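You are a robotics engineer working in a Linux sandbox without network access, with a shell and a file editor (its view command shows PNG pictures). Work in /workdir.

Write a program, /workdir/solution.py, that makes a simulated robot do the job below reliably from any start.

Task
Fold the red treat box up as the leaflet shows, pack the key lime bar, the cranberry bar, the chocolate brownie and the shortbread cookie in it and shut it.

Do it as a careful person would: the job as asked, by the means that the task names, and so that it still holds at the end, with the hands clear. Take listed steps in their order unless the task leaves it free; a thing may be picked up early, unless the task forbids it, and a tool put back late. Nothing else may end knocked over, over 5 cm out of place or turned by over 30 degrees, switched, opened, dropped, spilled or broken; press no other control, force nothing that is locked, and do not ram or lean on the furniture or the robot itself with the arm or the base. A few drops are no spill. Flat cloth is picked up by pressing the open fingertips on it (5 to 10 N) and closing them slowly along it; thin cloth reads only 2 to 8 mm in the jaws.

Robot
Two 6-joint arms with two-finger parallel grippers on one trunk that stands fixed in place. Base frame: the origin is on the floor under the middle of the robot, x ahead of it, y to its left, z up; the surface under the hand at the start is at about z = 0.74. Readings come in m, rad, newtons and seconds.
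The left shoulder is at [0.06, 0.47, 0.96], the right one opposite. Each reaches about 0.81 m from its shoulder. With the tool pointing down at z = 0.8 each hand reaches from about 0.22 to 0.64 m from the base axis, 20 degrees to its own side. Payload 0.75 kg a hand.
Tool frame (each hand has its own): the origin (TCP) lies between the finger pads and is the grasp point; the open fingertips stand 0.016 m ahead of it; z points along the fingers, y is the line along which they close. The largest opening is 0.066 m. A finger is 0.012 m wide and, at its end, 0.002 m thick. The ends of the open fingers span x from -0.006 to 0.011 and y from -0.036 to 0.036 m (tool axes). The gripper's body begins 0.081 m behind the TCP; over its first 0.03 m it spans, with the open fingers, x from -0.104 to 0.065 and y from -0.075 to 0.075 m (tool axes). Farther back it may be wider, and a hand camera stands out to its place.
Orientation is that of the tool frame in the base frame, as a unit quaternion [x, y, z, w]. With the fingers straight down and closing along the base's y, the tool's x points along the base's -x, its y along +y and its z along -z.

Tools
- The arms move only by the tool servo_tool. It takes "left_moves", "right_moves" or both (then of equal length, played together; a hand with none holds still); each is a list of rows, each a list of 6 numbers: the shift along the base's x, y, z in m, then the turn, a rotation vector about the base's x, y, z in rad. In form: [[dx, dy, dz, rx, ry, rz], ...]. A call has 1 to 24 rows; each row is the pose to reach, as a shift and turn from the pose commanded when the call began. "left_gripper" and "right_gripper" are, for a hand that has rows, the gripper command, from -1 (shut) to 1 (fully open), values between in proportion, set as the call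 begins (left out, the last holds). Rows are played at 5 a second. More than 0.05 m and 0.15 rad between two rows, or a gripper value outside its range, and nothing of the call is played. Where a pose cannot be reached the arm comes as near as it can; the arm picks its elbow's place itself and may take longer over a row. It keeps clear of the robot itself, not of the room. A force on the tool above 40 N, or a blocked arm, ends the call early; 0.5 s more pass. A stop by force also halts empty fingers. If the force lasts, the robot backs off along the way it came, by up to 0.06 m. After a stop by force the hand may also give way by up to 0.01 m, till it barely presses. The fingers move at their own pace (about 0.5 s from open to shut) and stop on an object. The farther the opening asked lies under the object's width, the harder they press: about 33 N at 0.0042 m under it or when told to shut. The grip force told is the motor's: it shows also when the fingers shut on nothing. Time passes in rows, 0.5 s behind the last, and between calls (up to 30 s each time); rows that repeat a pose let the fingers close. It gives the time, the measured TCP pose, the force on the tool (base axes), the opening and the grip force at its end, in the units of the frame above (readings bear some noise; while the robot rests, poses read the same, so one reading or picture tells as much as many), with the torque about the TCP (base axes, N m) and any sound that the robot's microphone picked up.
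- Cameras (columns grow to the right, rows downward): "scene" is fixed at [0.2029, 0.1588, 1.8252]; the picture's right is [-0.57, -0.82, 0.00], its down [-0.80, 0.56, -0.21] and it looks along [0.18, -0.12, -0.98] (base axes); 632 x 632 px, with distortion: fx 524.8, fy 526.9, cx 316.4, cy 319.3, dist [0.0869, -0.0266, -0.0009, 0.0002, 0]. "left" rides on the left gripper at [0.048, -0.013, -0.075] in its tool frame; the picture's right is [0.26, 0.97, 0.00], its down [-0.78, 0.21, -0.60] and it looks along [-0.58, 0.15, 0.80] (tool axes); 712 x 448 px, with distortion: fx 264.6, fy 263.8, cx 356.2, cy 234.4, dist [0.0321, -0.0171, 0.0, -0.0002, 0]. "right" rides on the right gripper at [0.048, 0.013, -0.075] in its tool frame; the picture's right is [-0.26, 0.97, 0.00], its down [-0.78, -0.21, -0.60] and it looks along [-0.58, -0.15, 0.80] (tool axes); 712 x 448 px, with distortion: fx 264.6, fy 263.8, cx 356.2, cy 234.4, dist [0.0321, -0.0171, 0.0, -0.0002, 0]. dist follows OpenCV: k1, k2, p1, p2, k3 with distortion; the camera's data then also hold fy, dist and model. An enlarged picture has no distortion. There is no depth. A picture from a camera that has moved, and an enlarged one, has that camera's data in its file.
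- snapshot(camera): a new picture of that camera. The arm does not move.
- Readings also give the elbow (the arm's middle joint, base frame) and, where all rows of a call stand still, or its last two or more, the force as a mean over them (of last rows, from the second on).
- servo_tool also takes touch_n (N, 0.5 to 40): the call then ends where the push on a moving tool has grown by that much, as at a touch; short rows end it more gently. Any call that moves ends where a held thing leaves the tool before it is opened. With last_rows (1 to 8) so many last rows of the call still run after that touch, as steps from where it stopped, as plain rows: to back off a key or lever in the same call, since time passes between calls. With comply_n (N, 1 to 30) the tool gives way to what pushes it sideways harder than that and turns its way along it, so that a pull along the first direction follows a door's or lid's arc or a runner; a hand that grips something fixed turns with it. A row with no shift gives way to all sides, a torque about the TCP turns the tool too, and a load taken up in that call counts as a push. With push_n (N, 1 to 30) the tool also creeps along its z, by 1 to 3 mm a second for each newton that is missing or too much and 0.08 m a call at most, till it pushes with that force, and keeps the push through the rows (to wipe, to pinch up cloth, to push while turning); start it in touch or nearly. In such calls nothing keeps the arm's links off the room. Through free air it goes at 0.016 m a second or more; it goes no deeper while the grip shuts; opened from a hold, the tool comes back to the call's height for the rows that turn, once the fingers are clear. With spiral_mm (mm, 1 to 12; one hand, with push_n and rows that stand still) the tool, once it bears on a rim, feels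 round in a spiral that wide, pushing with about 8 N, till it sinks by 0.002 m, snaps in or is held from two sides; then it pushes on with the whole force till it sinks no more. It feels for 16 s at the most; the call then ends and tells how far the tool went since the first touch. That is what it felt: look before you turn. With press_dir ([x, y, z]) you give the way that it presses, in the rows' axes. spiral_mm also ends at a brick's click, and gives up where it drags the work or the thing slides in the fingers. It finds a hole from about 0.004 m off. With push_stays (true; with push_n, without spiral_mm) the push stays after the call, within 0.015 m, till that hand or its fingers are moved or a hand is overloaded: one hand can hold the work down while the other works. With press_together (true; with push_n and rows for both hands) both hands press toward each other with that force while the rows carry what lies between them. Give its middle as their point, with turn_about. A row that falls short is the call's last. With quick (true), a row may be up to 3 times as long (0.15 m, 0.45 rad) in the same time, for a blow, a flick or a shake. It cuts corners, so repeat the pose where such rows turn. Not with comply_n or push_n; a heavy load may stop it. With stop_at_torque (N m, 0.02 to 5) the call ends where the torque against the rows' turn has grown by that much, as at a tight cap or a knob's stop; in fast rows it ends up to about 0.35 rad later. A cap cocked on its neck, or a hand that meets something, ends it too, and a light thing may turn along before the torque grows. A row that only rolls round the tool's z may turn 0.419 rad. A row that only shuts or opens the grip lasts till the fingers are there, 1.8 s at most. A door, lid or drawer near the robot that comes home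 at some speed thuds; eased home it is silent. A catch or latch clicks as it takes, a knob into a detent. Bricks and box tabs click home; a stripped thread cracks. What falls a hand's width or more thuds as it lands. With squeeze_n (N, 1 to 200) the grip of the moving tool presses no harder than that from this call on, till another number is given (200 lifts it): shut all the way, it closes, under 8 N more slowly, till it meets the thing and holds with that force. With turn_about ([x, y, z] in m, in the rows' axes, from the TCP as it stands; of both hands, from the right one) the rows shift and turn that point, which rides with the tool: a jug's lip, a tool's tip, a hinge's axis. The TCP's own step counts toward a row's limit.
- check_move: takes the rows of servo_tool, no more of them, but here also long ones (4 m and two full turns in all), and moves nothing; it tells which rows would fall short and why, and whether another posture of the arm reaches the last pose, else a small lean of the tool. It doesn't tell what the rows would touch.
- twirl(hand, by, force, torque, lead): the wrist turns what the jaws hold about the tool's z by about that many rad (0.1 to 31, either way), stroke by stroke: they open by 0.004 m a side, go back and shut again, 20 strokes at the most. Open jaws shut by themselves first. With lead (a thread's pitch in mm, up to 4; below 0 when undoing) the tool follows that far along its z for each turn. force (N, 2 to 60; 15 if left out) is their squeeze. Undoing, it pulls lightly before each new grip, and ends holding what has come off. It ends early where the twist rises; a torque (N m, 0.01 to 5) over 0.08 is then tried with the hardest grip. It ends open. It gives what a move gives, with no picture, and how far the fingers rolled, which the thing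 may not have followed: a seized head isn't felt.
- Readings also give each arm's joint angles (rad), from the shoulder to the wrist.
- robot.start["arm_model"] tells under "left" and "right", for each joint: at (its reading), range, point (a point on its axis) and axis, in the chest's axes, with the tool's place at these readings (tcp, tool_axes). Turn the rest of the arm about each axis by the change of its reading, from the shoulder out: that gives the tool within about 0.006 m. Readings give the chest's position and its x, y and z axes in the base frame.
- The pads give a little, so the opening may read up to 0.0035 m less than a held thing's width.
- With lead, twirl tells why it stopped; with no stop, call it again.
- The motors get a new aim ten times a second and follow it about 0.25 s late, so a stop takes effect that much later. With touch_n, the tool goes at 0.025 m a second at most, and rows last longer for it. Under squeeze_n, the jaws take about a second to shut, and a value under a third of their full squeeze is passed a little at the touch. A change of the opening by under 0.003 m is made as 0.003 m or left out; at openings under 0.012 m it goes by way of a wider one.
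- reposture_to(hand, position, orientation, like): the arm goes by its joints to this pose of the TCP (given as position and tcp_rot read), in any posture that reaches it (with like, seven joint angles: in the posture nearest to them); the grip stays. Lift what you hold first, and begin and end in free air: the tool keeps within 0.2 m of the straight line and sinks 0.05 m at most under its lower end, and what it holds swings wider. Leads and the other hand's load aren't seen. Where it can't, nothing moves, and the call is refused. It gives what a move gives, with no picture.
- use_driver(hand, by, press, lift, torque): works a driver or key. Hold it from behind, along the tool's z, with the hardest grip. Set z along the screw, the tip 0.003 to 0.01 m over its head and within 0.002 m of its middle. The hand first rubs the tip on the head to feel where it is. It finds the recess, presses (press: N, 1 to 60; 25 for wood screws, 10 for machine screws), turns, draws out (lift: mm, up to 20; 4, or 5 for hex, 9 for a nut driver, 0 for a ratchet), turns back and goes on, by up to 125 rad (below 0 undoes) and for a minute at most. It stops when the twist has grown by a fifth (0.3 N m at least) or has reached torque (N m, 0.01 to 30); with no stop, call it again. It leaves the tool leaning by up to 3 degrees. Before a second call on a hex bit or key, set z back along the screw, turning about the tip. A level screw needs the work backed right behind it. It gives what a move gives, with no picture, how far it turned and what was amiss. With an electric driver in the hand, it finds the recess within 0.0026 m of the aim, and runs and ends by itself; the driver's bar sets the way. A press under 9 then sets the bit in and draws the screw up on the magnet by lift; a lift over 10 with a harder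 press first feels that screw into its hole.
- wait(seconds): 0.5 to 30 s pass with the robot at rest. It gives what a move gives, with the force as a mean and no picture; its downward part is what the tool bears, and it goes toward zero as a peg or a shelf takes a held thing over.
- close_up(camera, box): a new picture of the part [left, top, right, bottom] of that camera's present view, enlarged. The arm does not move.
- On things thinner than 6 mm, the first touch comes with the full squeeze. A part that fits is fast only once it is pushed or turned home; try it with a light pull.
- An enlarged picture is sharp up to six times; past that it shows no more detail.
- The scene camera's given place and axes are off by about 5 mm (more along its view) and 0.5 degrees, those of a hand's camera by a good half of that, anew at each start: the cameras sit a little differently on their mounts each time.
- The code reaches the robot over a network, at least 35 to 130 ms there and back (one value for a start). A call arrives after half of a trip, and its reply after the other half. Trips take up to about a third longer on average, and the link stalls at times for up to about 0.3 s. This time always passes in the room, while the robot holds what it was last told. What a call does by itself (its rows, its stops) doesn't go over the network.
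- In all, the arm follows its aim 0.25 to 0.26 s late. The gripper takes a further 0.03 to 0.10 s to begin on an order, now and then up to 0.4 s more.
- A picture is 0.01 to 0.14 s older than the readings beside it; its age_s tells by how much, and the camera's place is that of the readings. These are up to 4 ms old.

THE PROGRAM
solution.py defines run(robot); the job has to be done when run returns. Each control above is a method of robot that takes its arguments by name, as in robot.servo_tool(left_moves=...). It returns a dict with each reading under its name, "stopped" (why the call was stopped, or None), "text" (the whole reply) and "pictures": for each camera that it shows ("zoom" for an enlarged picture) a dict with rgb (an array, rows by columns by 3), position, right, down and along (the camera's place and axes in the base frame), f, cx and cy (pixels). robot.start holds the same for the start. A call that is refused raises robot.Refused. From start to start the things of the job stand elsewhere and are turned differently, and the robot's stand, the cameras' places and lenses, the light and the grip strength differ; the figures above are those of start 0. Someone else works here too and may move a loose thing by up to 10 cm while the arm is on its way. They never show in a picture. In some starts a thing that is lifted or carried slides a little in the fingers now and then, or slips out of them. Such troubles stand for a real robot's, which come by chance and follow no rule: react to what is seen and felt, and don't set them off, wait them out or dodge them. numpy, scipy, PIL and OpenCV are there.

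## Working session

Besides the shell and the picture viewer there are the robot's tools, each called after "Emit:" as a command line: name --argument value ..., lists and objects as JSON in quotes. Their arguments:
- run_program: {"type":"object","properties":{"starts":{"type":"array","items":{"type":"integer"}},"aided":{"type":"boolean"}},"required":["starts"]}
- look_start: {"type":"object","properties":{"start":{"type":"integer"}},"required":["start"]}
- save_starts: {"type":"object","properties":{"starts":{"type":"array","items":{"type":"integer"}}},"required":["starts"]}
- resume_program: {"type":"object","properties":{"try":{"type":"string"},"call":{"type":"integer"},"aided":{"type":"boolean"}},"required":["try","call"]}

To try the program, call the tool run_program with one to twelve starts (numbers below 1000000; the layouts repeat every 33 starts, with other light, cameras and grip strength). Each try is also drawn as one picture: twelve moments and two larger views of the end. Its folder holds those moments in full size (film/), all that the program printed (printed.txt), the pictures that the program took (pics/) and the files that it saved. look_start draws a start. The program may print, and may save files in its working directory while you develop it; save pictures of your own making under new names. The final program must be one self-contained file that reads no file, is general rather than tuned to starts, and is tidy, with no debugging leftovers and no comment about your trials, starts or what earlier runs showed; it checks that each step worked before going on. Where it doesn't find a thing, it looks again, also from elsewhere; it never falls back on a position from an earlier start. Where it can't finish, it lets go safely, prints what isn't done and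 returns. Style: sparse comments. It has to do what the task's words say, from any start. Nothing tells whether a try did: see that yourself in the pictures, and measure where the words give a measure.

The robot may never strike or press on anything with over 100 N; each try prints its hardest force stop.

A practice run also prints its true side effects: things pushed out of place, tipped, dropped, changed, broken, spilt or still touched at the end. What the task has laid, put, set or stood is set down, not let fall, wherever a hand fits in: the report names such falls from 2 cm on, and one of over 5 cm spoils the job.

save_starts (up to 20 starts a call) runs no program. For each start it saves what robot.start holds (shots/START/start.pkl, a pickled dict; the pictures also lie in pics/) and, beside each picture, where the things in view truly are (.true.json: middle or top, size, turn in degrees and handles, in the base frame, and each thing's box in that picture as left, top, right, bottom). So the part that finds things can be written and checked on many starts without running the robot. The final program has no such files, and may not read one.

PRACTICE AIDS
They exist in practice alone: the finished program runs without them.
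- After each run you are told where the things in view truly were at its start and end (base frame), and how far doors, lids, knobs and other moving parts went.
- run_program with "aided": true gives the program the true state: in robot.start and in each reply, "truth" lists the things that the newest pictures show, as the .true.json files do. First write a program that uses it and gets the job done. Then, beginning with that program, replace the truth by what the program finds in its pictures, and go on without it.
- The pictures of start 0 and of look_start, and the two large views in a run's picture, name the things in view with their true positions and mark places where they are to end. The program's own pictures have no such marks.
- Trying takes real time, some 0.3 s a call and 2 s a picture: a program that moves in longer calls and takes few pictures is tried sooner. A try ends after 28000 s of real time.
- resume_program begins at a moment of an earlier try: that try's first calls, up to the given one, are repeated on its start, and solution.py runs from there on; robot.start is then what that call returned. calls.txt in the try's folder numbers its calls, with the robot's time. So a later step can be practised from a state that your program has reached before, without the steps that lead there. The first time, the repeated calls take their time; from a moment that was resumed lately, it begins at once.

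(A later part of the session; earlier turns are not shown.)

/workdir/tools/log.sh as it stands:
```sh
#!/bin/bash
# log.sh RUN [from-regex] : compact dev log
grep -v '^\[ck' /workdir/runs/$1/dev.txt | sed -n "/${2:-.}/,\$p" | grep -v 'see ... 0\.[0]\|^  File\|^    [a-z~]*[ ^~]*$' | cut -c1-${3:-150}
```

```bash
cd /workdir; tools/log.sh 058_start11 "PACK THE KEY" 150 | sed '/SHUT THE/,$d'; echo; tools/log.sh 058_start7 "PACK THE CHO" 150 | sed '/PACK THE SHO/,$d'; echo;  tools/log.sh 058_start19 "PACK THE SHO" 150 | sed '/SHUT THE/,$d'
```

```text
c407 t767 PACK THE KEY LIME BAR
    plan left key [0.716 0.383] -> [0.455 0.124] None
    plan left key [0.716 0.383] -> [0.55 0.25] ((180, 30, 20), 0)
    c409 see key 0.57 [0.716 0.384]  err[1. 2.] 1
    c411 see key 0.76 [0.719 0.383]  err[4. 1.] 4
    c413 grip w43.2 g3.1
   c421 t790 box(-4,-8,2.9) mm0.124 [97,94] ns=91 nfe=90 ffe=90 front=89 top=94 inner=85 flap=70 nw=86 err(0,-1,0.3)
    plan left key [0.55 0.25] -> [0.455 0.123] ((0, 0, 0), -63)
    c423 see key 0.71 [0.548 0.248]  err[ 1. -0.] 0
    c425 see key 0.68 [0.548 0.248]  err[ 1. -0.] 0
    c427 grip w51.8 g3.5
    c428 grip w51.8 g3.3
   !! pack the key lime bar: the key lime bar is not in the fingers
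   c435 t812 box(-4,-9,3.0) mm0.132 [96,94] ns=91 nfe=90 ffe=90 front=89 top=94 inner=85 flap=70 nw=86 err(-0,-1,0.2)
    c438 see key 0.52 [0.548 0.247]  err[ 1. -0.] 0
    plan left key [0.548 0.247] -> [0.455 0.124] ((180, 0, 0), -63)
    c444 see key 0.69 [0.549 0.247]  err[ 2. -0.] 0
    c446 see key 0.69 [0.548 0.247]  err[ 1. -0.] 0
    c448 grip w48.3 g4.3
    c449 grip w48.3 g5.1
   !! pack the key lime bar: the key lime bar is not in the fingers
   c455 t840 box(-4,-8,3.0) mm0.124 [96,94] ns=91 nfe=90 ffe=90 front=89 top=94 inner=85 flap=70 nw=86 err(1,-1,0.2)
    c457 see key 0.58 [0.547 0.246]  err[-1. -1.] 0
    plan left key [0.547 0.246] -> [0.456 0.123] ((180, 0, 0), -63)
    c460 see key 0.71 [0.55  0.247]  err[ 2. -0.] 0
    c462 see key 0.69 [0.549 0.247]  err[ 1. -0.] 0
    c464 grip w48.3 g2.5
    c465 grip w48.3 g2.7
   !! pack the key lime bar: the key lime bar is not in the fingers
   c471 t865 box(-4,-8,3.1) mm0.125 [96,94] ns=91 nfe=90 ffe=90 front=89 top=94 inner=85 flap=70 nw=86 err(1,-2,0.1)
    c473 see key 0.58 [0.549 0.245]  err[ 0. -1.] 0
    plan left key [0.549 0.245] -> [0.456 0.123] ((180, 0, 0), -63)
    c476 see key 0.70 [0.55  0.247]  err[1. 1.] 0
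    c478 see key 0.67 [0.551 0.246]  err[ 2. -0.] 0
    c480 grip w39.7 g2.0
   c488 t895 box(-3,-9,3.0) mm0.159 [97,94] ns=91 nfe=90 ffe=90 front=89 top=94 inner=85 flap=70 nw=86 err(-0,-1,0.2)
c488 t895 PACK THE CRANBERRY BAR
    plan left cra [0.489 0.362] -> [0.379 0.12 ] ((180, 0, 0), 66)
    c490 see cra 0.64 [0.493 0.362]  err[1. 1.] 0
    c492 see cra 0.64 [0.494 0.361]  err[ 2. -0.] 0
    c494 grip w39.4 g3.7
   c501 t918 box(0,-10,4.1) mm0.082 [95,95] fs=91 nfe=90 ffe=90 front=89 top=94 inner=85 flap=70 nw=86 err(-1,-0,0.1)
c501 t918 PACK THE CHOCOLATE BROWNIE
    plan left cho [0.614 0.319] -> [0.451 0.06 ] ((180, 0, 0), 16)
    c503 see cho 0.20 [0.516 0.265]  err[14. 47.] 15
   !! pack the chocolate brownie: the chocolate brownie has been moved
   c506 t923 box(-0,-9,4.1) mm0.081 [96,94] fs=91 nfe=90 ffe=90 front=89 top=94 inner=85 flap=70 nw=86 err(-1,-1,0.1)
    plan left cho [0.516 0.265] -> [0.452 0.06 ] ((180, 0, 0), 10)
    c508 see cho 0.50 [0.502 0.216]  err[ 0. -2.] 6
   !! pack the chocolate brownie: the chocolate brownie has been moved
   c511 t928 box(-0,-9,4.0) mm0.081 [95,94] fs=91 nfe=90 ffe=90 front=89 top=94 inner=85 flap=70 nw=86 err(-0,-1,0.2)
    plan left cho [0.502 0.216] -> [0.452 0.06 ] ((180, 0, 0), 19)
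    c513 see cho 0.44 [0.502 0.215]  err[ 0. -3.] 0
    c515 see cho 0.46 [0.503 0.214]  err[ 1. -4.] 3
    c517 grip w42.9 g2.8
   c524 t950 box(-3,-10,4.7) mm0.102 [96,94] ns=90 nfe=90 ffe=90 front=89 top=94 inner=85 flap=70 nw=86 err(-0,0,-0.5)
c524 t950 PACK THE SHORTBREAD COOKIE
    plan right sho [ 0.478 -0.407] -> [0.389 0.053] ((90, 15, 0), 5)
    c526 see sho 0.74 [ 0.481 -0.407]  err[-3.  1.] 0
    c528 see sho 0.56 [ 0.481 -0.408]  err[-3. -0.] 0
    c530 grip w49.4 g5.7
   c539 t979 box(0,-8,3.7) mm0.128 [96,94] ns=90 nfe=90 ffe=90 front=89 top=94 inner=85 flap=70 nw=86 err(-1,-0,-0.5)
    c541 see cho 0.67 [0.446 0.068]  err[2. 4.] 2
    c541 see cra 0.33 [0.37 0.12]  err[-2.  1.] 2
    c541 see key 0.70 [0.451 0.123]  err[1. 1.] 1
    c541 see sho 0.50 [0.379 0.056]  err[-2.  2.] 0

c489 t874 PACK THE CHOCOLATE BROWNIE
    plan left cho [0.533 0.515] -> [0.461 0.055] None
    plan left cho [0.533 0.515] -> [0.53 0.47] ((270, 0, 20), 30)
    c491 see cho 0.65 [0.535 0.512]  err[-3. -6.] 0
    c493 see cho 0.59 [0.534 0.511]  err[-4. -7.] -6
    c495 grip w24.3 g3.3
    c496 grip w21.3 g2.7
   !! pack the chocolate brownie: the chocolate brownie is not in the fingers
   c502 t895 box(-11,-5,2.4) mm0.089 [92,96] ns=89 nfe=90 ffe=90 front=90 top=81 inner=98 flap=70 nw=87 fw=102 err(1,-2,-0.2)
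    c508 see cho 0.58 [0.542 0.525]  err[-4. -3.] -2
    plan left cho [0.542 0.525] -> [0.462 0.054] None
    plan left cho [0.542 0.525] -> [0.54 0.47] ((0, 30, 10), -54)
    c514 see cho 0.47 [0.542 0.518]  err[ -4. -10.] 1
    c516 see cho 0.56 [0.541 0.516]  err[ -5. -12.] 7
    c518 grip w46.2 g2.5
   c526 t926 box(-10,-5,2.4) mm0.092 [94,95] ns=89 nfe=90 ffe=90 front=90 top=81 inner=98 flap=70 nw=87 fw=102 err(-0,-2,-0.2)
    plan left cho [0.54 0.47] -> [0.461 0.055] ((270, 0, 0), 2)
    c528 see cho 0.57 [0.546 0.473]  err[-2. -2.] 2
    c530 see cho 0.59 [0.518 0.43 ]  err[-5.  0.] 2
   !! pack the chocolate brownie: the chocolate brownie has been moved
   c534 t933 box(-10,-5,2.5) mm0.093 [94,95] ns=89 nfe=90 ffe=90 front=90 top=81 inner=98 flap=70 nw=87 fw=102 err(-0,-2,-0.3)
    plan left cho [0.518 0.43 ] -> [0.461 0.054] ((270, 0, 0), 6)
    c536 see cho 0.59 [0.521 0.426]  err[-2. -4.] 2
    c538 see cho 0.58 [0.521 0.425]  err[-2. -5.] 8
    c540 grip w45.1 g2.0
   c548 t956 box(-10,-5,2.5) mm0.110 [94,95] ns=89 nfe=90 ffe=90 front=90 top=81 inner=98 flap=70 nw=87 fw=102 err(-0,-2,-0.3)

c473 t882 PACK THE SHORTBREAD COOKIE
    plan right sho [ 0.401 -0.318] -> [0.401 0.051] ((90, 22, 0), 4)
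    c475 see sho 0.77 [ 0.402 -0.318]  err[2. 0.] 0
    c477 see sho 0.49 [ 0.358 -0.259]  err[ 1. -1.] 0
   !! pack the shortbread cookie: the shortbread cookie has been moved
   c481 t890 box(-17,-9,4.1) mm0.110 [93,97] ns=90 nfe=90 ffe=90 front=89 top=91 inner=88 flap=69 nw=87 err(1,2,0.2)
    plan right sho [ 0.358 -0.259] -> [0.402 0.053] ((90, 22, 0), 4)
    c483 see sho 0.72 [ 0.357 -0.259]  err[-0. -1.] 0
    c485 see sho 0.59 [ 0.358 -0.259]  err[ 1. -1.] 0
    c487 grip w49.3 g4.2
   c495 t917 box(-13,-6,3.3) mm0.131 [94,96] ns=89 nfe=90 ffe=90 front=89 top=91 inner=88 flap=69 nw=87 err(1,0,-0.0)
    c497 see cho 0.71 [0.464 0.059]  err[2. 0.] 0
    c497 see cra 0.32 [0.385 0.115]  err[-1. -1.] -1
    c497 see key 0.78 [0.464 0.117]  err[ 1. -1.] 0
    c497 see sho 0.60 [0.393 0.053]  err[-2.  0.] 0
```

```bash
cd /workdir; ls; wc -l lib/*.py; cat mk; cat lib/a_core.py
```

```text
__pycache__
exp
lib
mk
old
pics
runs
shots
solution.py
start0
tools
view
  320 lib/a_core.py
  326 lib/b_see.py
  101 lib/b_treat.py
  217 lib/c_bench.py
  333 lib/d_fold.py
  128 lib/dev.py
  224 lib/e_pack.py
  172 lib/f_job.py
   24 lib/k0.py
 1845 total
#!/bin/bash
# ./mk            final build;  ./mk exp/X.py   build with dev hooks
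F="lib/a_core.py lib/b_see.py lib/b_treat.py lib/c_bench.py lib/d_fold.py lib/e_pack.py lib/f_job.py"
if [ $# = 0 ]; then cat $F > solution.py; else cat $F lib/dev.py "$@" > solution.py; fi
python3 -m pyflakes solution.py 2>/dev/null | head; python3 -m py_compile solution.py
"""Folds the red treat box, packs the four treats in it and shuts it."""
from collections import namedtuple
from functools import cached_property
from itertools import product

import cv2
import numpy as np
from scipy.optimize import least_squares
from scipy.spatial.transform import Rotation

UP = np.array([0.0, 0.0, 1.0])
HANDS = ("left", "right")


class Trouble(Exception):
    """A step cannot be done."""


class Slip(Trouble):
    """What the fingers held has left them."""


class Refusal(Trouble):
    """The robot would not make a move."""


def sin(degrees):
    return np.sin(np.radians(degrees))


def cos(degrees):
    return np.cos(np.radians(degrees))


def unit(v):
    v = np.asarray(v, float)
    return v / np.linalg.norm(v)


def cross(a, b):
    return np.array([a[1] * b[2] - a[2] * b[1], a[2] * b[0] - a[0] * b[2], a[0] * b[1] - a[1] * b[0]])


def rot(v):
    return cv2.Rodrigues(np.asarray(v, float))[0]


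def rotvec(R):
    w = np.array([R[2, 1] - R[1, 2], R[0, 2] - R[2, 0], R[1, 0] - R[0, 1]]) / 2
    sine, cosine = np.linalg.norm(w), (np.trace(R) - 1) / 2
    if cosine < -0.9:
        return Rotation.from_matrix(R).as_rotvec()
    return w * (np.arctan2(sine, cosine) / sine if sine > 1e-9 else 1.0)


def orthonormal(M):
    U, _, V = np.linalg.svd(M)
    return U @ V


def frame(z, y):
    """Tool axes with the fingers along z, closing as nearly along y as can be."""
    z = unit(z)
    y = unit(np.asarray(y, float) - z * np.dot(y, z))
    return np.column_stack([cross(y, z), y, z])


# ---------------------------------------------------------------- arms

TIP = np.array([0.004, 0.0, 0.0165])
# The outermost corners of the hand and its wrist, from the fingertips.
HAND = np.array([[x, s * y, z] for s in (1, -1) for x, y, z in (
    (-0.114, 0.023, -0.108), (-0.114, 0.023, -0.153), (-0.02, 0.076, -0.087), (0.018, 0.076, -0.087), (0, 0.076, -0.114),
    (0.06, 0.025, -0.088), (0.06, 0.025, -0.108), (-0.032, 0.035, -0.23), (0.032, 0.035, -0.23), (0, 0.06, -0.05))])
JOINTS = [0, 1, 3, 4, 5, 6]
# Joint servos: stiffness, sag under the arm's weight, and the dead band of their friction.
STIFFNESS = np.array([120.0, 265.0, 227.0, 40.0, 120.0, 10.4])
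SAG = np.array([[0, 3.46, -2.65, -0.9, -2.3, 0], [0, 2.2, 4.22, 6.2, 13.4, 0]]) / 1000
BAND = np.array([[5.8, 3.35, 10.7, 5.2, 3.3, 7.4], [0, 1.48, -0.4, 4.0, -1.5, 0]]) / 1000


class Pose:
    """Place of the fingertips' middle, the tool's axes, and the force to press with."""

    def __init__(self, p, R, force=(0, 0, 0)):
        self.p, self.R, self.force = np.array(p, float), R, np.array(force, float)

    def shifted(self, by):
        return Pose(self.p + by, self.R, self.force)

    def pressing(self, force):
        return Pose(self.p, self.R, force)

    def toward(self, other, part):
        return Pose(self.p + (other.p - self.p) * part, rot(rotvec(other.R @ self.R.T) * part) @ self.R,
                    self.force + (other.force - self.force) * part)


class Arm:
    """Kinematics of one arm. True angles are the motors' readings plus `offsets`."""

    UPPER, CRANK, FORE, TOOL = 0.30586, 0.19611, 0.3, 0.1997

    def __init__(self, name, start):
        model = start["arm_model"][name]
        self.name = name
        self.range = np.array(model["range"])[JOINTS]
        self.shoulder = np.array(model["point"][1]) + np.round(start["chest position"], 3)
        self.sense = np.sign(model["axis"][0][2])
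        self.offsets, self.shift = np.zeros(6), np.zeros(3)
        self.side, self.force = np.zeros(6), np.zeros(3)
        self.update(start)
        self.aim, self.command = self.read, self.measured
        camera, (p, R) = start["pictures"][name], self.chain(self.read)[:2]
        self.given_mount = (R.T @ (camera["position"] - p),
                            R.T @ orthonormal(np.column_stack([camera[k] for k in ("right", "down", "along")])))
        self.mount_error = np.zeros(6)

    def chain(self, q):
        """TCP place and axes, and each joint's axis and a point on it."""
        waist = rot(UP * self.sense * q[0])
        fore = waist @ rot([0, q[1] + q[2], 0])
        rolled = fore @ rot(UP * self.sense * q[3])
        R = rolled @ rot([0, q[4], 0]) @ rot(UP * self.sense * q[5])
        elbow = self.shoulder + waist @ [np.sin(q[1] + self.CRANK), 0, np.cos(q[1] + self.CRANK)] * self.UPPER
        wrist = elbow + fore[:, 2] * self.FORE
        axes = np.array([UP * self.sense, waist[:, 1], waist[:, 1], fore[:, 2] * self.sense, rolled[:, 1],
                         R[:, 2] * self.sense])
        return wrist + R[:, 2] * self.TOOL, R, axes, np.array([self.shoulder] * 2 + [elbow] + [wrist] * 3)

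    def pose(self, read):
        """True pose of the fingertips at these motor angles."""
        p, R = self.chain(read + self.offsets)[:2]
        return Pose(p + self.shift + R @ TIP, R)

    def corners(self, read):
        """Points on the outside of the hand, and along the forearm's left side."""
        p, R, _, points = self.chain(read + self.offsets)
        return np.vstack([p + (HAND + TIP) @ R.T, np.linspace(points[2], points[3], 12) + [0, 0.03, 0]]) + self.shift

    def camera(self, read):
        """True place and axes of the hand's camera at these motor angles."""
        p, R = self.chain(read + self.offsets)[:2]
        return (p + self.shift + R @ (self.given_mount[0] + self.mount_error[:3]),
                R @ rot(self.mount_error[3:]) @ self.given_mount[1])

    def calibrate(self, sightings):
        """Fits the arm's errors to sightings: motor angles, camera place, axes and their covariance."""
        prior = np.repeat([0.05, 0.015, 0.0035, 0.005], [6, 3, 3, 3])
        noise = np.diag(np.repeat([0.0005, 0.003], 3) ** 2)
        whiten = [np.linalg.inv(np.linalg.cholesky(s[3] + noise)) for s in sightings]

        def misfits(x):
            self.offsets, self.shift, self.mount_error = x[:6], x[6:9], x[9:]
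            rows = []
            for (read, p, R, _), W in zip(sightings, whiten):
                place, axes = self.camera(read)
                rows.append(W @ np.r_[place - p, rotvec(axes @ R.T)])
            return np.r_[np.ravel(rows), x / prior]

        x = least_squares(misfits, np.r_[self.offsets, self.shift, self.mount_error], x_scale=prior).x
        x = least_squares(misfits, x, x_scale=prior, loss="cauchy", f_scale=2).x
        return np.linalg.norm(misfits(x)[:-15].reshape(-1, 6), axis=1)

    def solve(self, pose, near=None):
        """Motor angles for a true pose, next to `near` or with the forearm least twisted; None if out of reach."""
        wrist = pose.p - pose.R @ (TIP + UP * self.TOOL) - self.shift - self.shoulder
        cosine = (wrist @ wrist - self.UPPER ** 2 - self.FORE ** 2) / (2 * self.UPPER * self.FORE)
        if abs(cosine) > 0.995:
            return None
        bend, heading = np.arccos(cosine), np.arctan2(wrist[1], wrist[0])
        upper = np.arctan2(np.hypot(*wrist[:2]), wrist[2]) - np.arctan2(
            self.FORE * np.sin(bend), self.UPPER + self.FORE * cosine)
        M = rot([0, -upper - bend, 0]) @ rot(-UP * heading) @ pose.R
        options = [np.array([heading * self.sense, upper - self.CRANK, bend + self.CRANK,
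                             np.arctan2(s * M[1, 2], s * M[0, 2]) * self.sense, s * np.arccos(min(M[2, 2], 1.0)),
                             np.arctan2(s * M[2, 1], -s * M[2, 0]) * self.sense]) - self.offsets for s in (1, -1)]
        options = [q for q in options if np.all(q > self.range[:, 0] + 0.05) and np.all(q < self.range[:, 1] - 0.05)
                   and (near is None or abs(q - near).max() < 0.9)]
        return min(options, key=lambda q: abs(q[3]) + 0.3 * abs(q[5]), default=None)

    def goal(self):
        return self.pose(self.aim).pressing(self.force)

    def actual(self):
        return self.pose(self.read)

    def weight(self, q):
        """Torque of the arm's own weight on each joint."""
        p, R, axes, points = self.chain(q)
        masses = ((1, (points[1] + points[2]) / 2, 0.8), (2, (points[2] + points[4]) / 2, 0.75),
                  (5, p - R @ [0.01, 0, 0.11], 0.8))
        torque = np.zeros(6)
        for last, centre, mass in masses:
            torque[:last + 1] += (np.cross(axes, centre - points) @ UP)[:last + 1] * -9.81 * mass
        return torque

    def lead(self, q, side, force):
        """The TCP pose to command so that the soft joints come to rest at q, pressing with force."""
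        weight = self.weight(q)
        p, R, axes, points = self.chain(q)
        load = np.cross(axes, p + R @ TIP - points) @ force
        aim = q - SAG[0] - SAG[1] * weight + side * (BAND[0] + BAND[1] * abs(weight)) + load / STIFFNESS
        return self.chain(np.clip(aim, self.range[:, 0] + 0.005, self.range[:, 1] - 0.005))[:2]

    def head_for(self, q, force):
        self.side = np.clip(self.side + (q - self.aim) / 0.002, -1, 1)
        self.aim, self.force, self.command = q, force, self.lead(q, self.side, force)
        return self.command

    def update(self, reply):
        self.opening = reply[self.name + "_gripper_width"]
        self.felt = np.array(reply[self.name + "_force"])
        self.measured = (np.array(reply[self.name + "_position"]),
                         Rotation.from_quat(reply[self.name + "_tcp_rot"]).as_matrix())
        coarse = np.array(reply[self.name + "_joint angles"])[JOINTS]
        # The position reads finer than the angles do.
        p, _, axes, points = self.chain(coarse)
        self.read = coarse + np.linalg.pinv(np.cross(axes, p - points).T, 1e-3) @ (self.measured[0] - p)


class Body:
    """Moves both arms along true poses, making up for sag and friction."""

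    def __init__(self, robot):
        self.robot = robot
        self.arms = {hand: Arm(hand, robot.start) for hand in HANDS}
        self.reply, self.clicks = robot.start, 0

    def __getitem__(self, hand):
        return self.arms[hand]

    def take(self, reply):
        self.reply = reply
        self.clicks += str(reply.get("heard")).count("click")
        for arm in self.arms.values():
            arm.update(reply)
        if reply["stopped"]:
            for arm in self.arms.values():
                arm.aim, arm.command, arm.force = arm.read, arm.measured, np.zeros(3)
            raise (Slip if "left the tool" in reply["stopped"] else Trouble)(reply["stopped"])

    def call(self, control, **arguments):
        try:
            self.take(getattr(self.robot, control)(**arguments))
        except self.robot.Refused as refusal:
            raise Refusal(refusal) from None

    def anchor(self, hand, q):
        """Goes to q by the joints, after which the commanded pose is known exactly."""
        arm = self[hand]
        side = np.where(abs(q - arm.read) > 0.02, np.sign(q - arm.read), arm.side)
        p, R = arm.lead(q, side, np.zeros(3))
        self.call("reposture_to", hand=hand, position=p.tolist(), like=np.insert(q, 2, 0).tolist(),
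                  orientation=Rotation.from_matrix(R).as_quat().tolist())
        arm.aim, arm.command, arm.side, arm.force = q, (p, R), side, np.zeros(3)

    def trace(self, hand, legs, start=None):
        """Rows (angles, force) for straight legs, each a Pose or (Pose, metres a row)."""
        arm = self[hand]
        q, force = (arm.aim, arm.force) if start is None else start
        here, rows = arm.pose(q).pressing(force), []
        for leg in legs:
            to, step = leg if isinstance(leg, tuple) else (leg, 0.035)
            count = max(1, int(np.ceil(max(np.linalg.norm(to.p - here.p) / step,
                                           np.linalg.norm(rotvec(to.R @ here.R.T)) / min(0.12, step * 15),
                                           np.linalg.norm(to.force - here.force) / 6) - 0.01)))
            for i in range(1, count + 1):
                pose = here.toward(to, i / count)
                q = arm.solve(pose, q)
                if q is None:
                    raise Trouble(f"the {hand} hand cannot reach {np.round(pose.p, 3)}")
                rows.append((q, pose.force))
            here = to
        return rows

    def open(self, hand, opening):
        if abs(self[hand].opening - opening) > 0.002:
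            self.play({}, {hand: opening}, squeeze_n=200)

    def grip(self, hand, opening, force, rows=5):
        self.play({hand: [(self[hand].aim, self[hand].force)] * rows}, {hand: opening}, slips=True, squeeze_n=force)

    def move(self, grip=None, **legs):
        self.play({hand: self.trace(hand, way) for hand, way in legs.items()}, grip)

    def play(self, rows, grip=None, slips=False, **options):
        """Plays rows of one or both arms; the shorter list waits at its end."""
        rows = dict(rows)
        for hand in grip or {}:
            options[hand + "_gripper"] = float(np.clip(grip[hand] / 0.033 - 1, -1, 1))
            rows.setdefault(hand, [(self[hand].aim, self[hand].force)])
        commands, origins = [], {hand: self[hand].command for hand in rows}
        for i in range(max(len(way) for way in rows.values())):
            ends = {hand: (self[hand].command, self[hand].head_for(*way[min(i, len(way) - 1)]))
                    for hand, way in rows.items()}
            count = 1 + int(max(max(np.linalg.norm(b[0] - a[0]) / 0.049, np.linalg.norm(rotvec(b[1] @ a[1].T)) / 0.145)
                                for a, b in ends.values()))
            commands += [{hand: (a[0] + (b[0] - a[0]) * part, rot(rotvec(b[1] @ a[1].T) * part) @ a[1])
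                          for hand, (a, b) in ends.items()} for part in np.arange(1, count + 1) / count]
        for first in range(0, len(commands), 24):
            batch = commands[first:first + 24]
            moves = {hand + "_moves": [np.r_[row[hand][0] - p, rotvec(row[hand][1] @ R.T)].tolist() for row in batch]
                     for hand, (p, R) in origins.items()}
            origins = batch[-1]
            try:
                self.call("servo_tool", **moves, **options)
            except Slip:
                if not slips:
                    raise
                break
            options = {}

    def wait(self, seconds):
        self.call("wait", seconds=seconds)

    def look(self, camera, box=None):
        if box is None:
            return self.robot.snapshot(camera=camera)["pictures"][camera]
        return self.robot.close_up(camera=camera, box=[int(v) for v in box])["pictures"]["zoom"]
```

```bash
cd /workdir; cat lib/c_bench.py
```

```text
# ---------------------------------------------------------------- looking and basic moves

PLACE = Box([0.415, 0.085, TABLE], rot(UP * np.pi))
OTHER = {"left": "right", "right": "left"}
INWARD = {"left": 1, "right": -1}
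RESTS = {"left": (15, -250, -12), "right": (0, 445, 0)}
MAP_X, MAP_Y = np.arange(0.2, 0.9, 0.005), np.arange(-0.6, 0.7, 0.005)


def leaning(arm, p, tilt, aside=0, roll=0):
    """Tool axes at p, tilted away from the shoulder and to the left, then rolled (degrees)."""
    out = unit((p - arm.shoulder) * [1, 1, 0])
    left = cross(UP, out)
    z = unit(out * np.tan(np.radians(tilt)) + left * np.tan(np.radians(aside)) - UP)
    return rot(-z * np.radians(roll)) @ frame(z, left)


def touching(p, axes, force=(0, 0, 0)):
    """The pose at which the lower corner of slanted fingertips is as high as p."""
    return Pose(p + UP * 0.0045 * abs(axes[2, 0]), axes, force)


class Bench:
    """Both arms, their cameras, and what is known of the box and the treats."""

    def __init__(self, robot):
        self.body = Body(robot)
        self.box, self.treats, self.packed, self.views = PLACE, {}, set(), []
        self.table, self.edge = np.zeros((len(MAP_X), len(MAP_Y)), np.uint8), 0.43

    def view(self, camera, part=None):
        """A new picture, with a hand's camera where it truly is."""
        view = View(self.body.look(camera, part))
        if camera in HANDS:
            arm = self.body[camera]
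            view.p, view.R = arm.camera(arm.read)
        return view

    def chart(self, view):
        """Adds to the map of where the table is open from above."""
        colours, seen = top_view(view, TABLE, MAP_X, MAP_Y)
        wood = seen & (shares(colours, wood_colour(view))["wood"] > 0.5)
        self.table |= cv2.morphologyEx(wood.astype(np.uint8), cv2.MORPH_OPEN, np.ones((5, 5)))
        things = [corners[:, :2] for corners in self.box.slabs()] + [treat.outline(0.012) for treat in self.treats.values()]
        self.table |= painted(self.table.shape, [(xy - [MAP_X[0], MAP_Y[0]])[:, ::-1] / 0.005 for xy in things]) > 0
        self.edge = MAP_Y[self.table[abs(MAP_X - 0.5) < 0.1].mean(0) > 0.75].max(initial=self.edge)

    def margins(self, points):
        """How far within the open table these places are; negative beyond it."""
        table = cv2.morphologyEx(self.table, cv2.MORPH_CLOSE, np.ones((7, 7)))
        depth = cv2.distanceTransform(table, cv2.DIST_L2, 3) - cv2.distanceTransform(1 - table, cv2.DIST_L2, 3)
        cells = np.clip(np.round((points[..., :2] - [MAP_X[0], MAP_Y[0]]) / 0.005), 0, np.array(table.shape) - 1).astype(int)
        return depth[cells[..., 0], cells[..., 1]] * 0.005

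    def intrusion(self, hand, q):
        """How much too near the arm comes to the tall furniture that stands at the table's left edge."""
        corners = self.body[hand].corners(q)
        return max(np.minimum(corners[:, 0] - 0.38, corners[:, 1] - self.edge + 0.02).max(), 0)

    def travel(self, hand, q):
        """Goes to q through free air: straight, or by way of postures that are higher and farther from the left edge."""
        arm, ways = self.body[hand], []
        if self.intrusion(hand, arm.read) > 0.008:
            here = arm.actual()
            self.body.move(**{hand: [(here.shifted([-0.04, min(0.29 - here.p[1], 0), 0]), 0.02)]})
        for rise, swing in ((0, 0), (0.1, 0), (0.1, 0.12), (0.2, 0), (0.2, 0.25), (0.3, 0), (0.3, 0.35), (0.45, 0), (0.45, 0.35)):
            by = np.array([-swing * arm.sense, -rise, 0, 0, 0, 0])
            way = [arm.read, arm.read + by, q + by, q] if rise else [arm.read, q]
            postures = np.vstack([np.linspace(a, b, 12) for a, b in zip(way, way[1:])])
            fault = sum(max(max(values) - max(values[0], values[-1]) - 0.008, 0) for values in (
                [-arm.pose(posture).p[2] for posture in postures], [self.intrusion(hand, posture) for posture in postures]))
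            ways.append((fault, way))
        for fault, way in sorted(ways, key=lambda pair: pair[0]):
            if fault < 0.008:
                try:
                    for goal in way[1:]:
                        self.body.anchor(hand, goal)
                    return
                except Refusal:
                    pass
        raise Trouble(f"the {hand} arm finds no way")

    def rest(self, *hands):
        """Parks the hands beyond the box's ends, from where their cameras see all of it between the open fingers."""
        for hand in hands:
            arm, (x, y, lean) = self.body[hand], RESTS[hand]
            q = arm.solve(Pose(PLACE.at(x, y, 210), frame(PLACE.way(0, sin(lean), -cos(lean)), PLACE.way(-INWARD[hand], 0))))
            if abs(q - arm.read).max() > 0.04:
                self.travel(hand, q)
            self.body.open(hand, 0.066)

    def stand_back(self):
        """Lets go of the box and brings both hands to rest."""
        for hand in HANDS:
            arm = self.body[hand]
            for _ in range(3):
                try:
                    if arm.actual().p[2] < TABLE + 0.06:
                        if 0.004 < arm.opening < 0.03:
                            self.body.open(hand, 0.04)
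                        self.lift(hand)
                    self.rest(hand)
                    break
                except Trouble as trouble:
                    print(f"the {hand} hand is held up: {trouble}")

    def attempt(self, what, action, done, tries=4):
        """Repeats an action till it is seen to have worked."""
        for count in range(tries):
            try:
                action(count)
            except Trouble as trouble:
                print(f"{what}: {trouble}")
            self.stand_back()
            if done():
                return
        raise Trouble(f"could not {what}")

    def survey(self):
        """Finds the flat box with the scene camera, before and after the arms have moved."""
        views = []
        for _ in range(2):
            whole = self.view("scene")
            corners = whole.project([[x, y, TABLE] for x in (0.2, 0.68) for y in (-0.32, 0.42)])
            part = np.clip([corners.min(0), corners.max(0)], 0, np.array(whole.rgb.shape[1::-1]) - 1).ravel()
            views += [whole, self.view("scene", part)]
            self.rest(*HANDS[::-1])
        self.box, share = find_box(views[::2], PLACE, range(-90, 90, 3))
        if share < 0.3:
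            self.box, share = find_box([self.view(hand) for hand in HANDS], PLACE, range(-90, 90, 3))
            if share < 0.3:
                raise Trouble("the flat box was not found")
        self.box = fit_box(views[1::2], self.box, reaches=(16, 10, 6, 4, 3, 3))[0]
        for view in views[::2]:
            self.chart(view)

    def calibrate(self, hand):
        """Finds the arm's errors from pictures of the flat box. Tells whether they agree."""
        arm, sightings, misfits, turn = self.body[hand], [], np.zeros(0), INWARD[hand]
        postures = [arm.aim]
        for along, height, tilt, aside, roll in (
                (60, 0.2, 0, 0, 0), (60, 0.12, 25, 20, -40), (20, 0.16, 15, -25, -85), (40, 0.1, 35, 0, -15),
                (0, 0.13, 20, 25, 45), (30, 0.17, 10, 0, 90), (60, 0.1, 0, -20, 30), (0, 0.2, 30, 0, 140),
                (-30, 0.09, 30, 0, 0)):
            target = self.box.at(0, 40 - turn * along)
            for extra in range(0, 30, 5):
                R = leaning(arm, target, tilt + extra, turn * aside, turn * roll)
                sight = R @ unit([-0.2, 0, 1])
                q = arm.solve(Pose(np.clip(target + sight * height / sight[2], [0.33, -1, 0], [0.46, 1, 2]), R))
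                if q is not None and abs(q[4]) > 0.25 and not self.intrusion(hand, q):
                    postures.insert(-1, q)
                    break
        self.body.open(hand, 0.066)
        for q in postures:
            self.travel(hand, q)
            view = self.view(hand)
            information, count = fit_view(view, self.box, (36, 28, 20, 12, 6, 4, 3, 3)[min(len(sightings), 2):])
            if count > 60:
                sightings.append((arm.read, view.p, view.R, np.linalg.inv(information)))
                misfits = arm.calibrate(sightings)
        return (misfits < 4).sum() >= 7

    def locate(self):
        """Finds the box anew in both hands' pictures."""
        self.views = [self.view(hand) for hand in HANDS]
        self.refit()
        nearby, doubt = self.box, mismatch(self.views, self.box)
        if doubt > 0.06:
            self.box = find_box(self.views, self.box, range(-48, 49, 4))[0]
            self.refit()
            if mismatch(self.views, self.box) > doubt - 0.01:
                self.box = nearby

    def refit(self):
        """Fits the box's place to the last pictures, and the angles of those creases that they show well."""
        bent = [name for name in NAMES if self.box.angles[name]]
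        box, spread, _ = fit_box(self.views, self.box, bent, bend=8, reaches=(12, 8, 5, 3, 3))
        shown = {name: box.angles[name] for name, doubt in zip(bent, spread[3:])
                 if doubt < 1 and name.endswith(("side", "back"))}
        self.box = Box(box.p, box.R, self.box.angles | shown)

    def stands(self, name, angle, slack, low=0):
        """Whether the last pictures show this crease within slack of the angle, or past it."""
        self.box.angles[name] = angle
        seen = gauge(self.views, self.box, name, low, angle + 15)
        if seen < angle - slack:
            self.box.angles[name] = seen
        self.refit()
        return seen >= angle - slack

    def tool(self, lean_x, lean_y, camera):
        """Tool axes with the fingers slanted along the box's x and y (degrees), the hand camera on that side."""
        fingers = self.box.way(*np.tan(np.radians([lean_x, lean_y])), -1)
        return frame(fingers, cross(fingers, self.box.way(*camera)))

    def approach(self, hand, pose, opening, height=0.05):
        """Brings the hand over the pose, with its fingers this far apart."""
        q = self.body[hand].solve(pose.shifted(UP * height))
        if q is None:
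            raise Trouble(f"the {hand} hand cannot reach {np.round(pose.p, 3)}")
        self.body.open(hand, opening)
        self.travel(hand, q)

    def press(self, force, **poses):
        self.body.move(**{hand: [pose.shifted(UP * 0.008), (pose, 0.004), pose.pressing(-UP * force)]
                          for hand, pose in poses.items()})

    def lift(self, *hands, height=0.07):
        """Eases off where the hands are, and raises them."""
        spots = {hand: Pose(self.body[hand].actual().p, self.body[hand].goal().R) for hand in hands}
        try:
            self.body.move(**{hand: [here, (here.shifted(UP * 0.008), 0.004), here.shifted(UP * height)]
                              for hand, here in spots.items()})
        except Slip:
            self.body.move(**{hand: [here.shifted(UP * height)] for hand, here in spots.items()})
```

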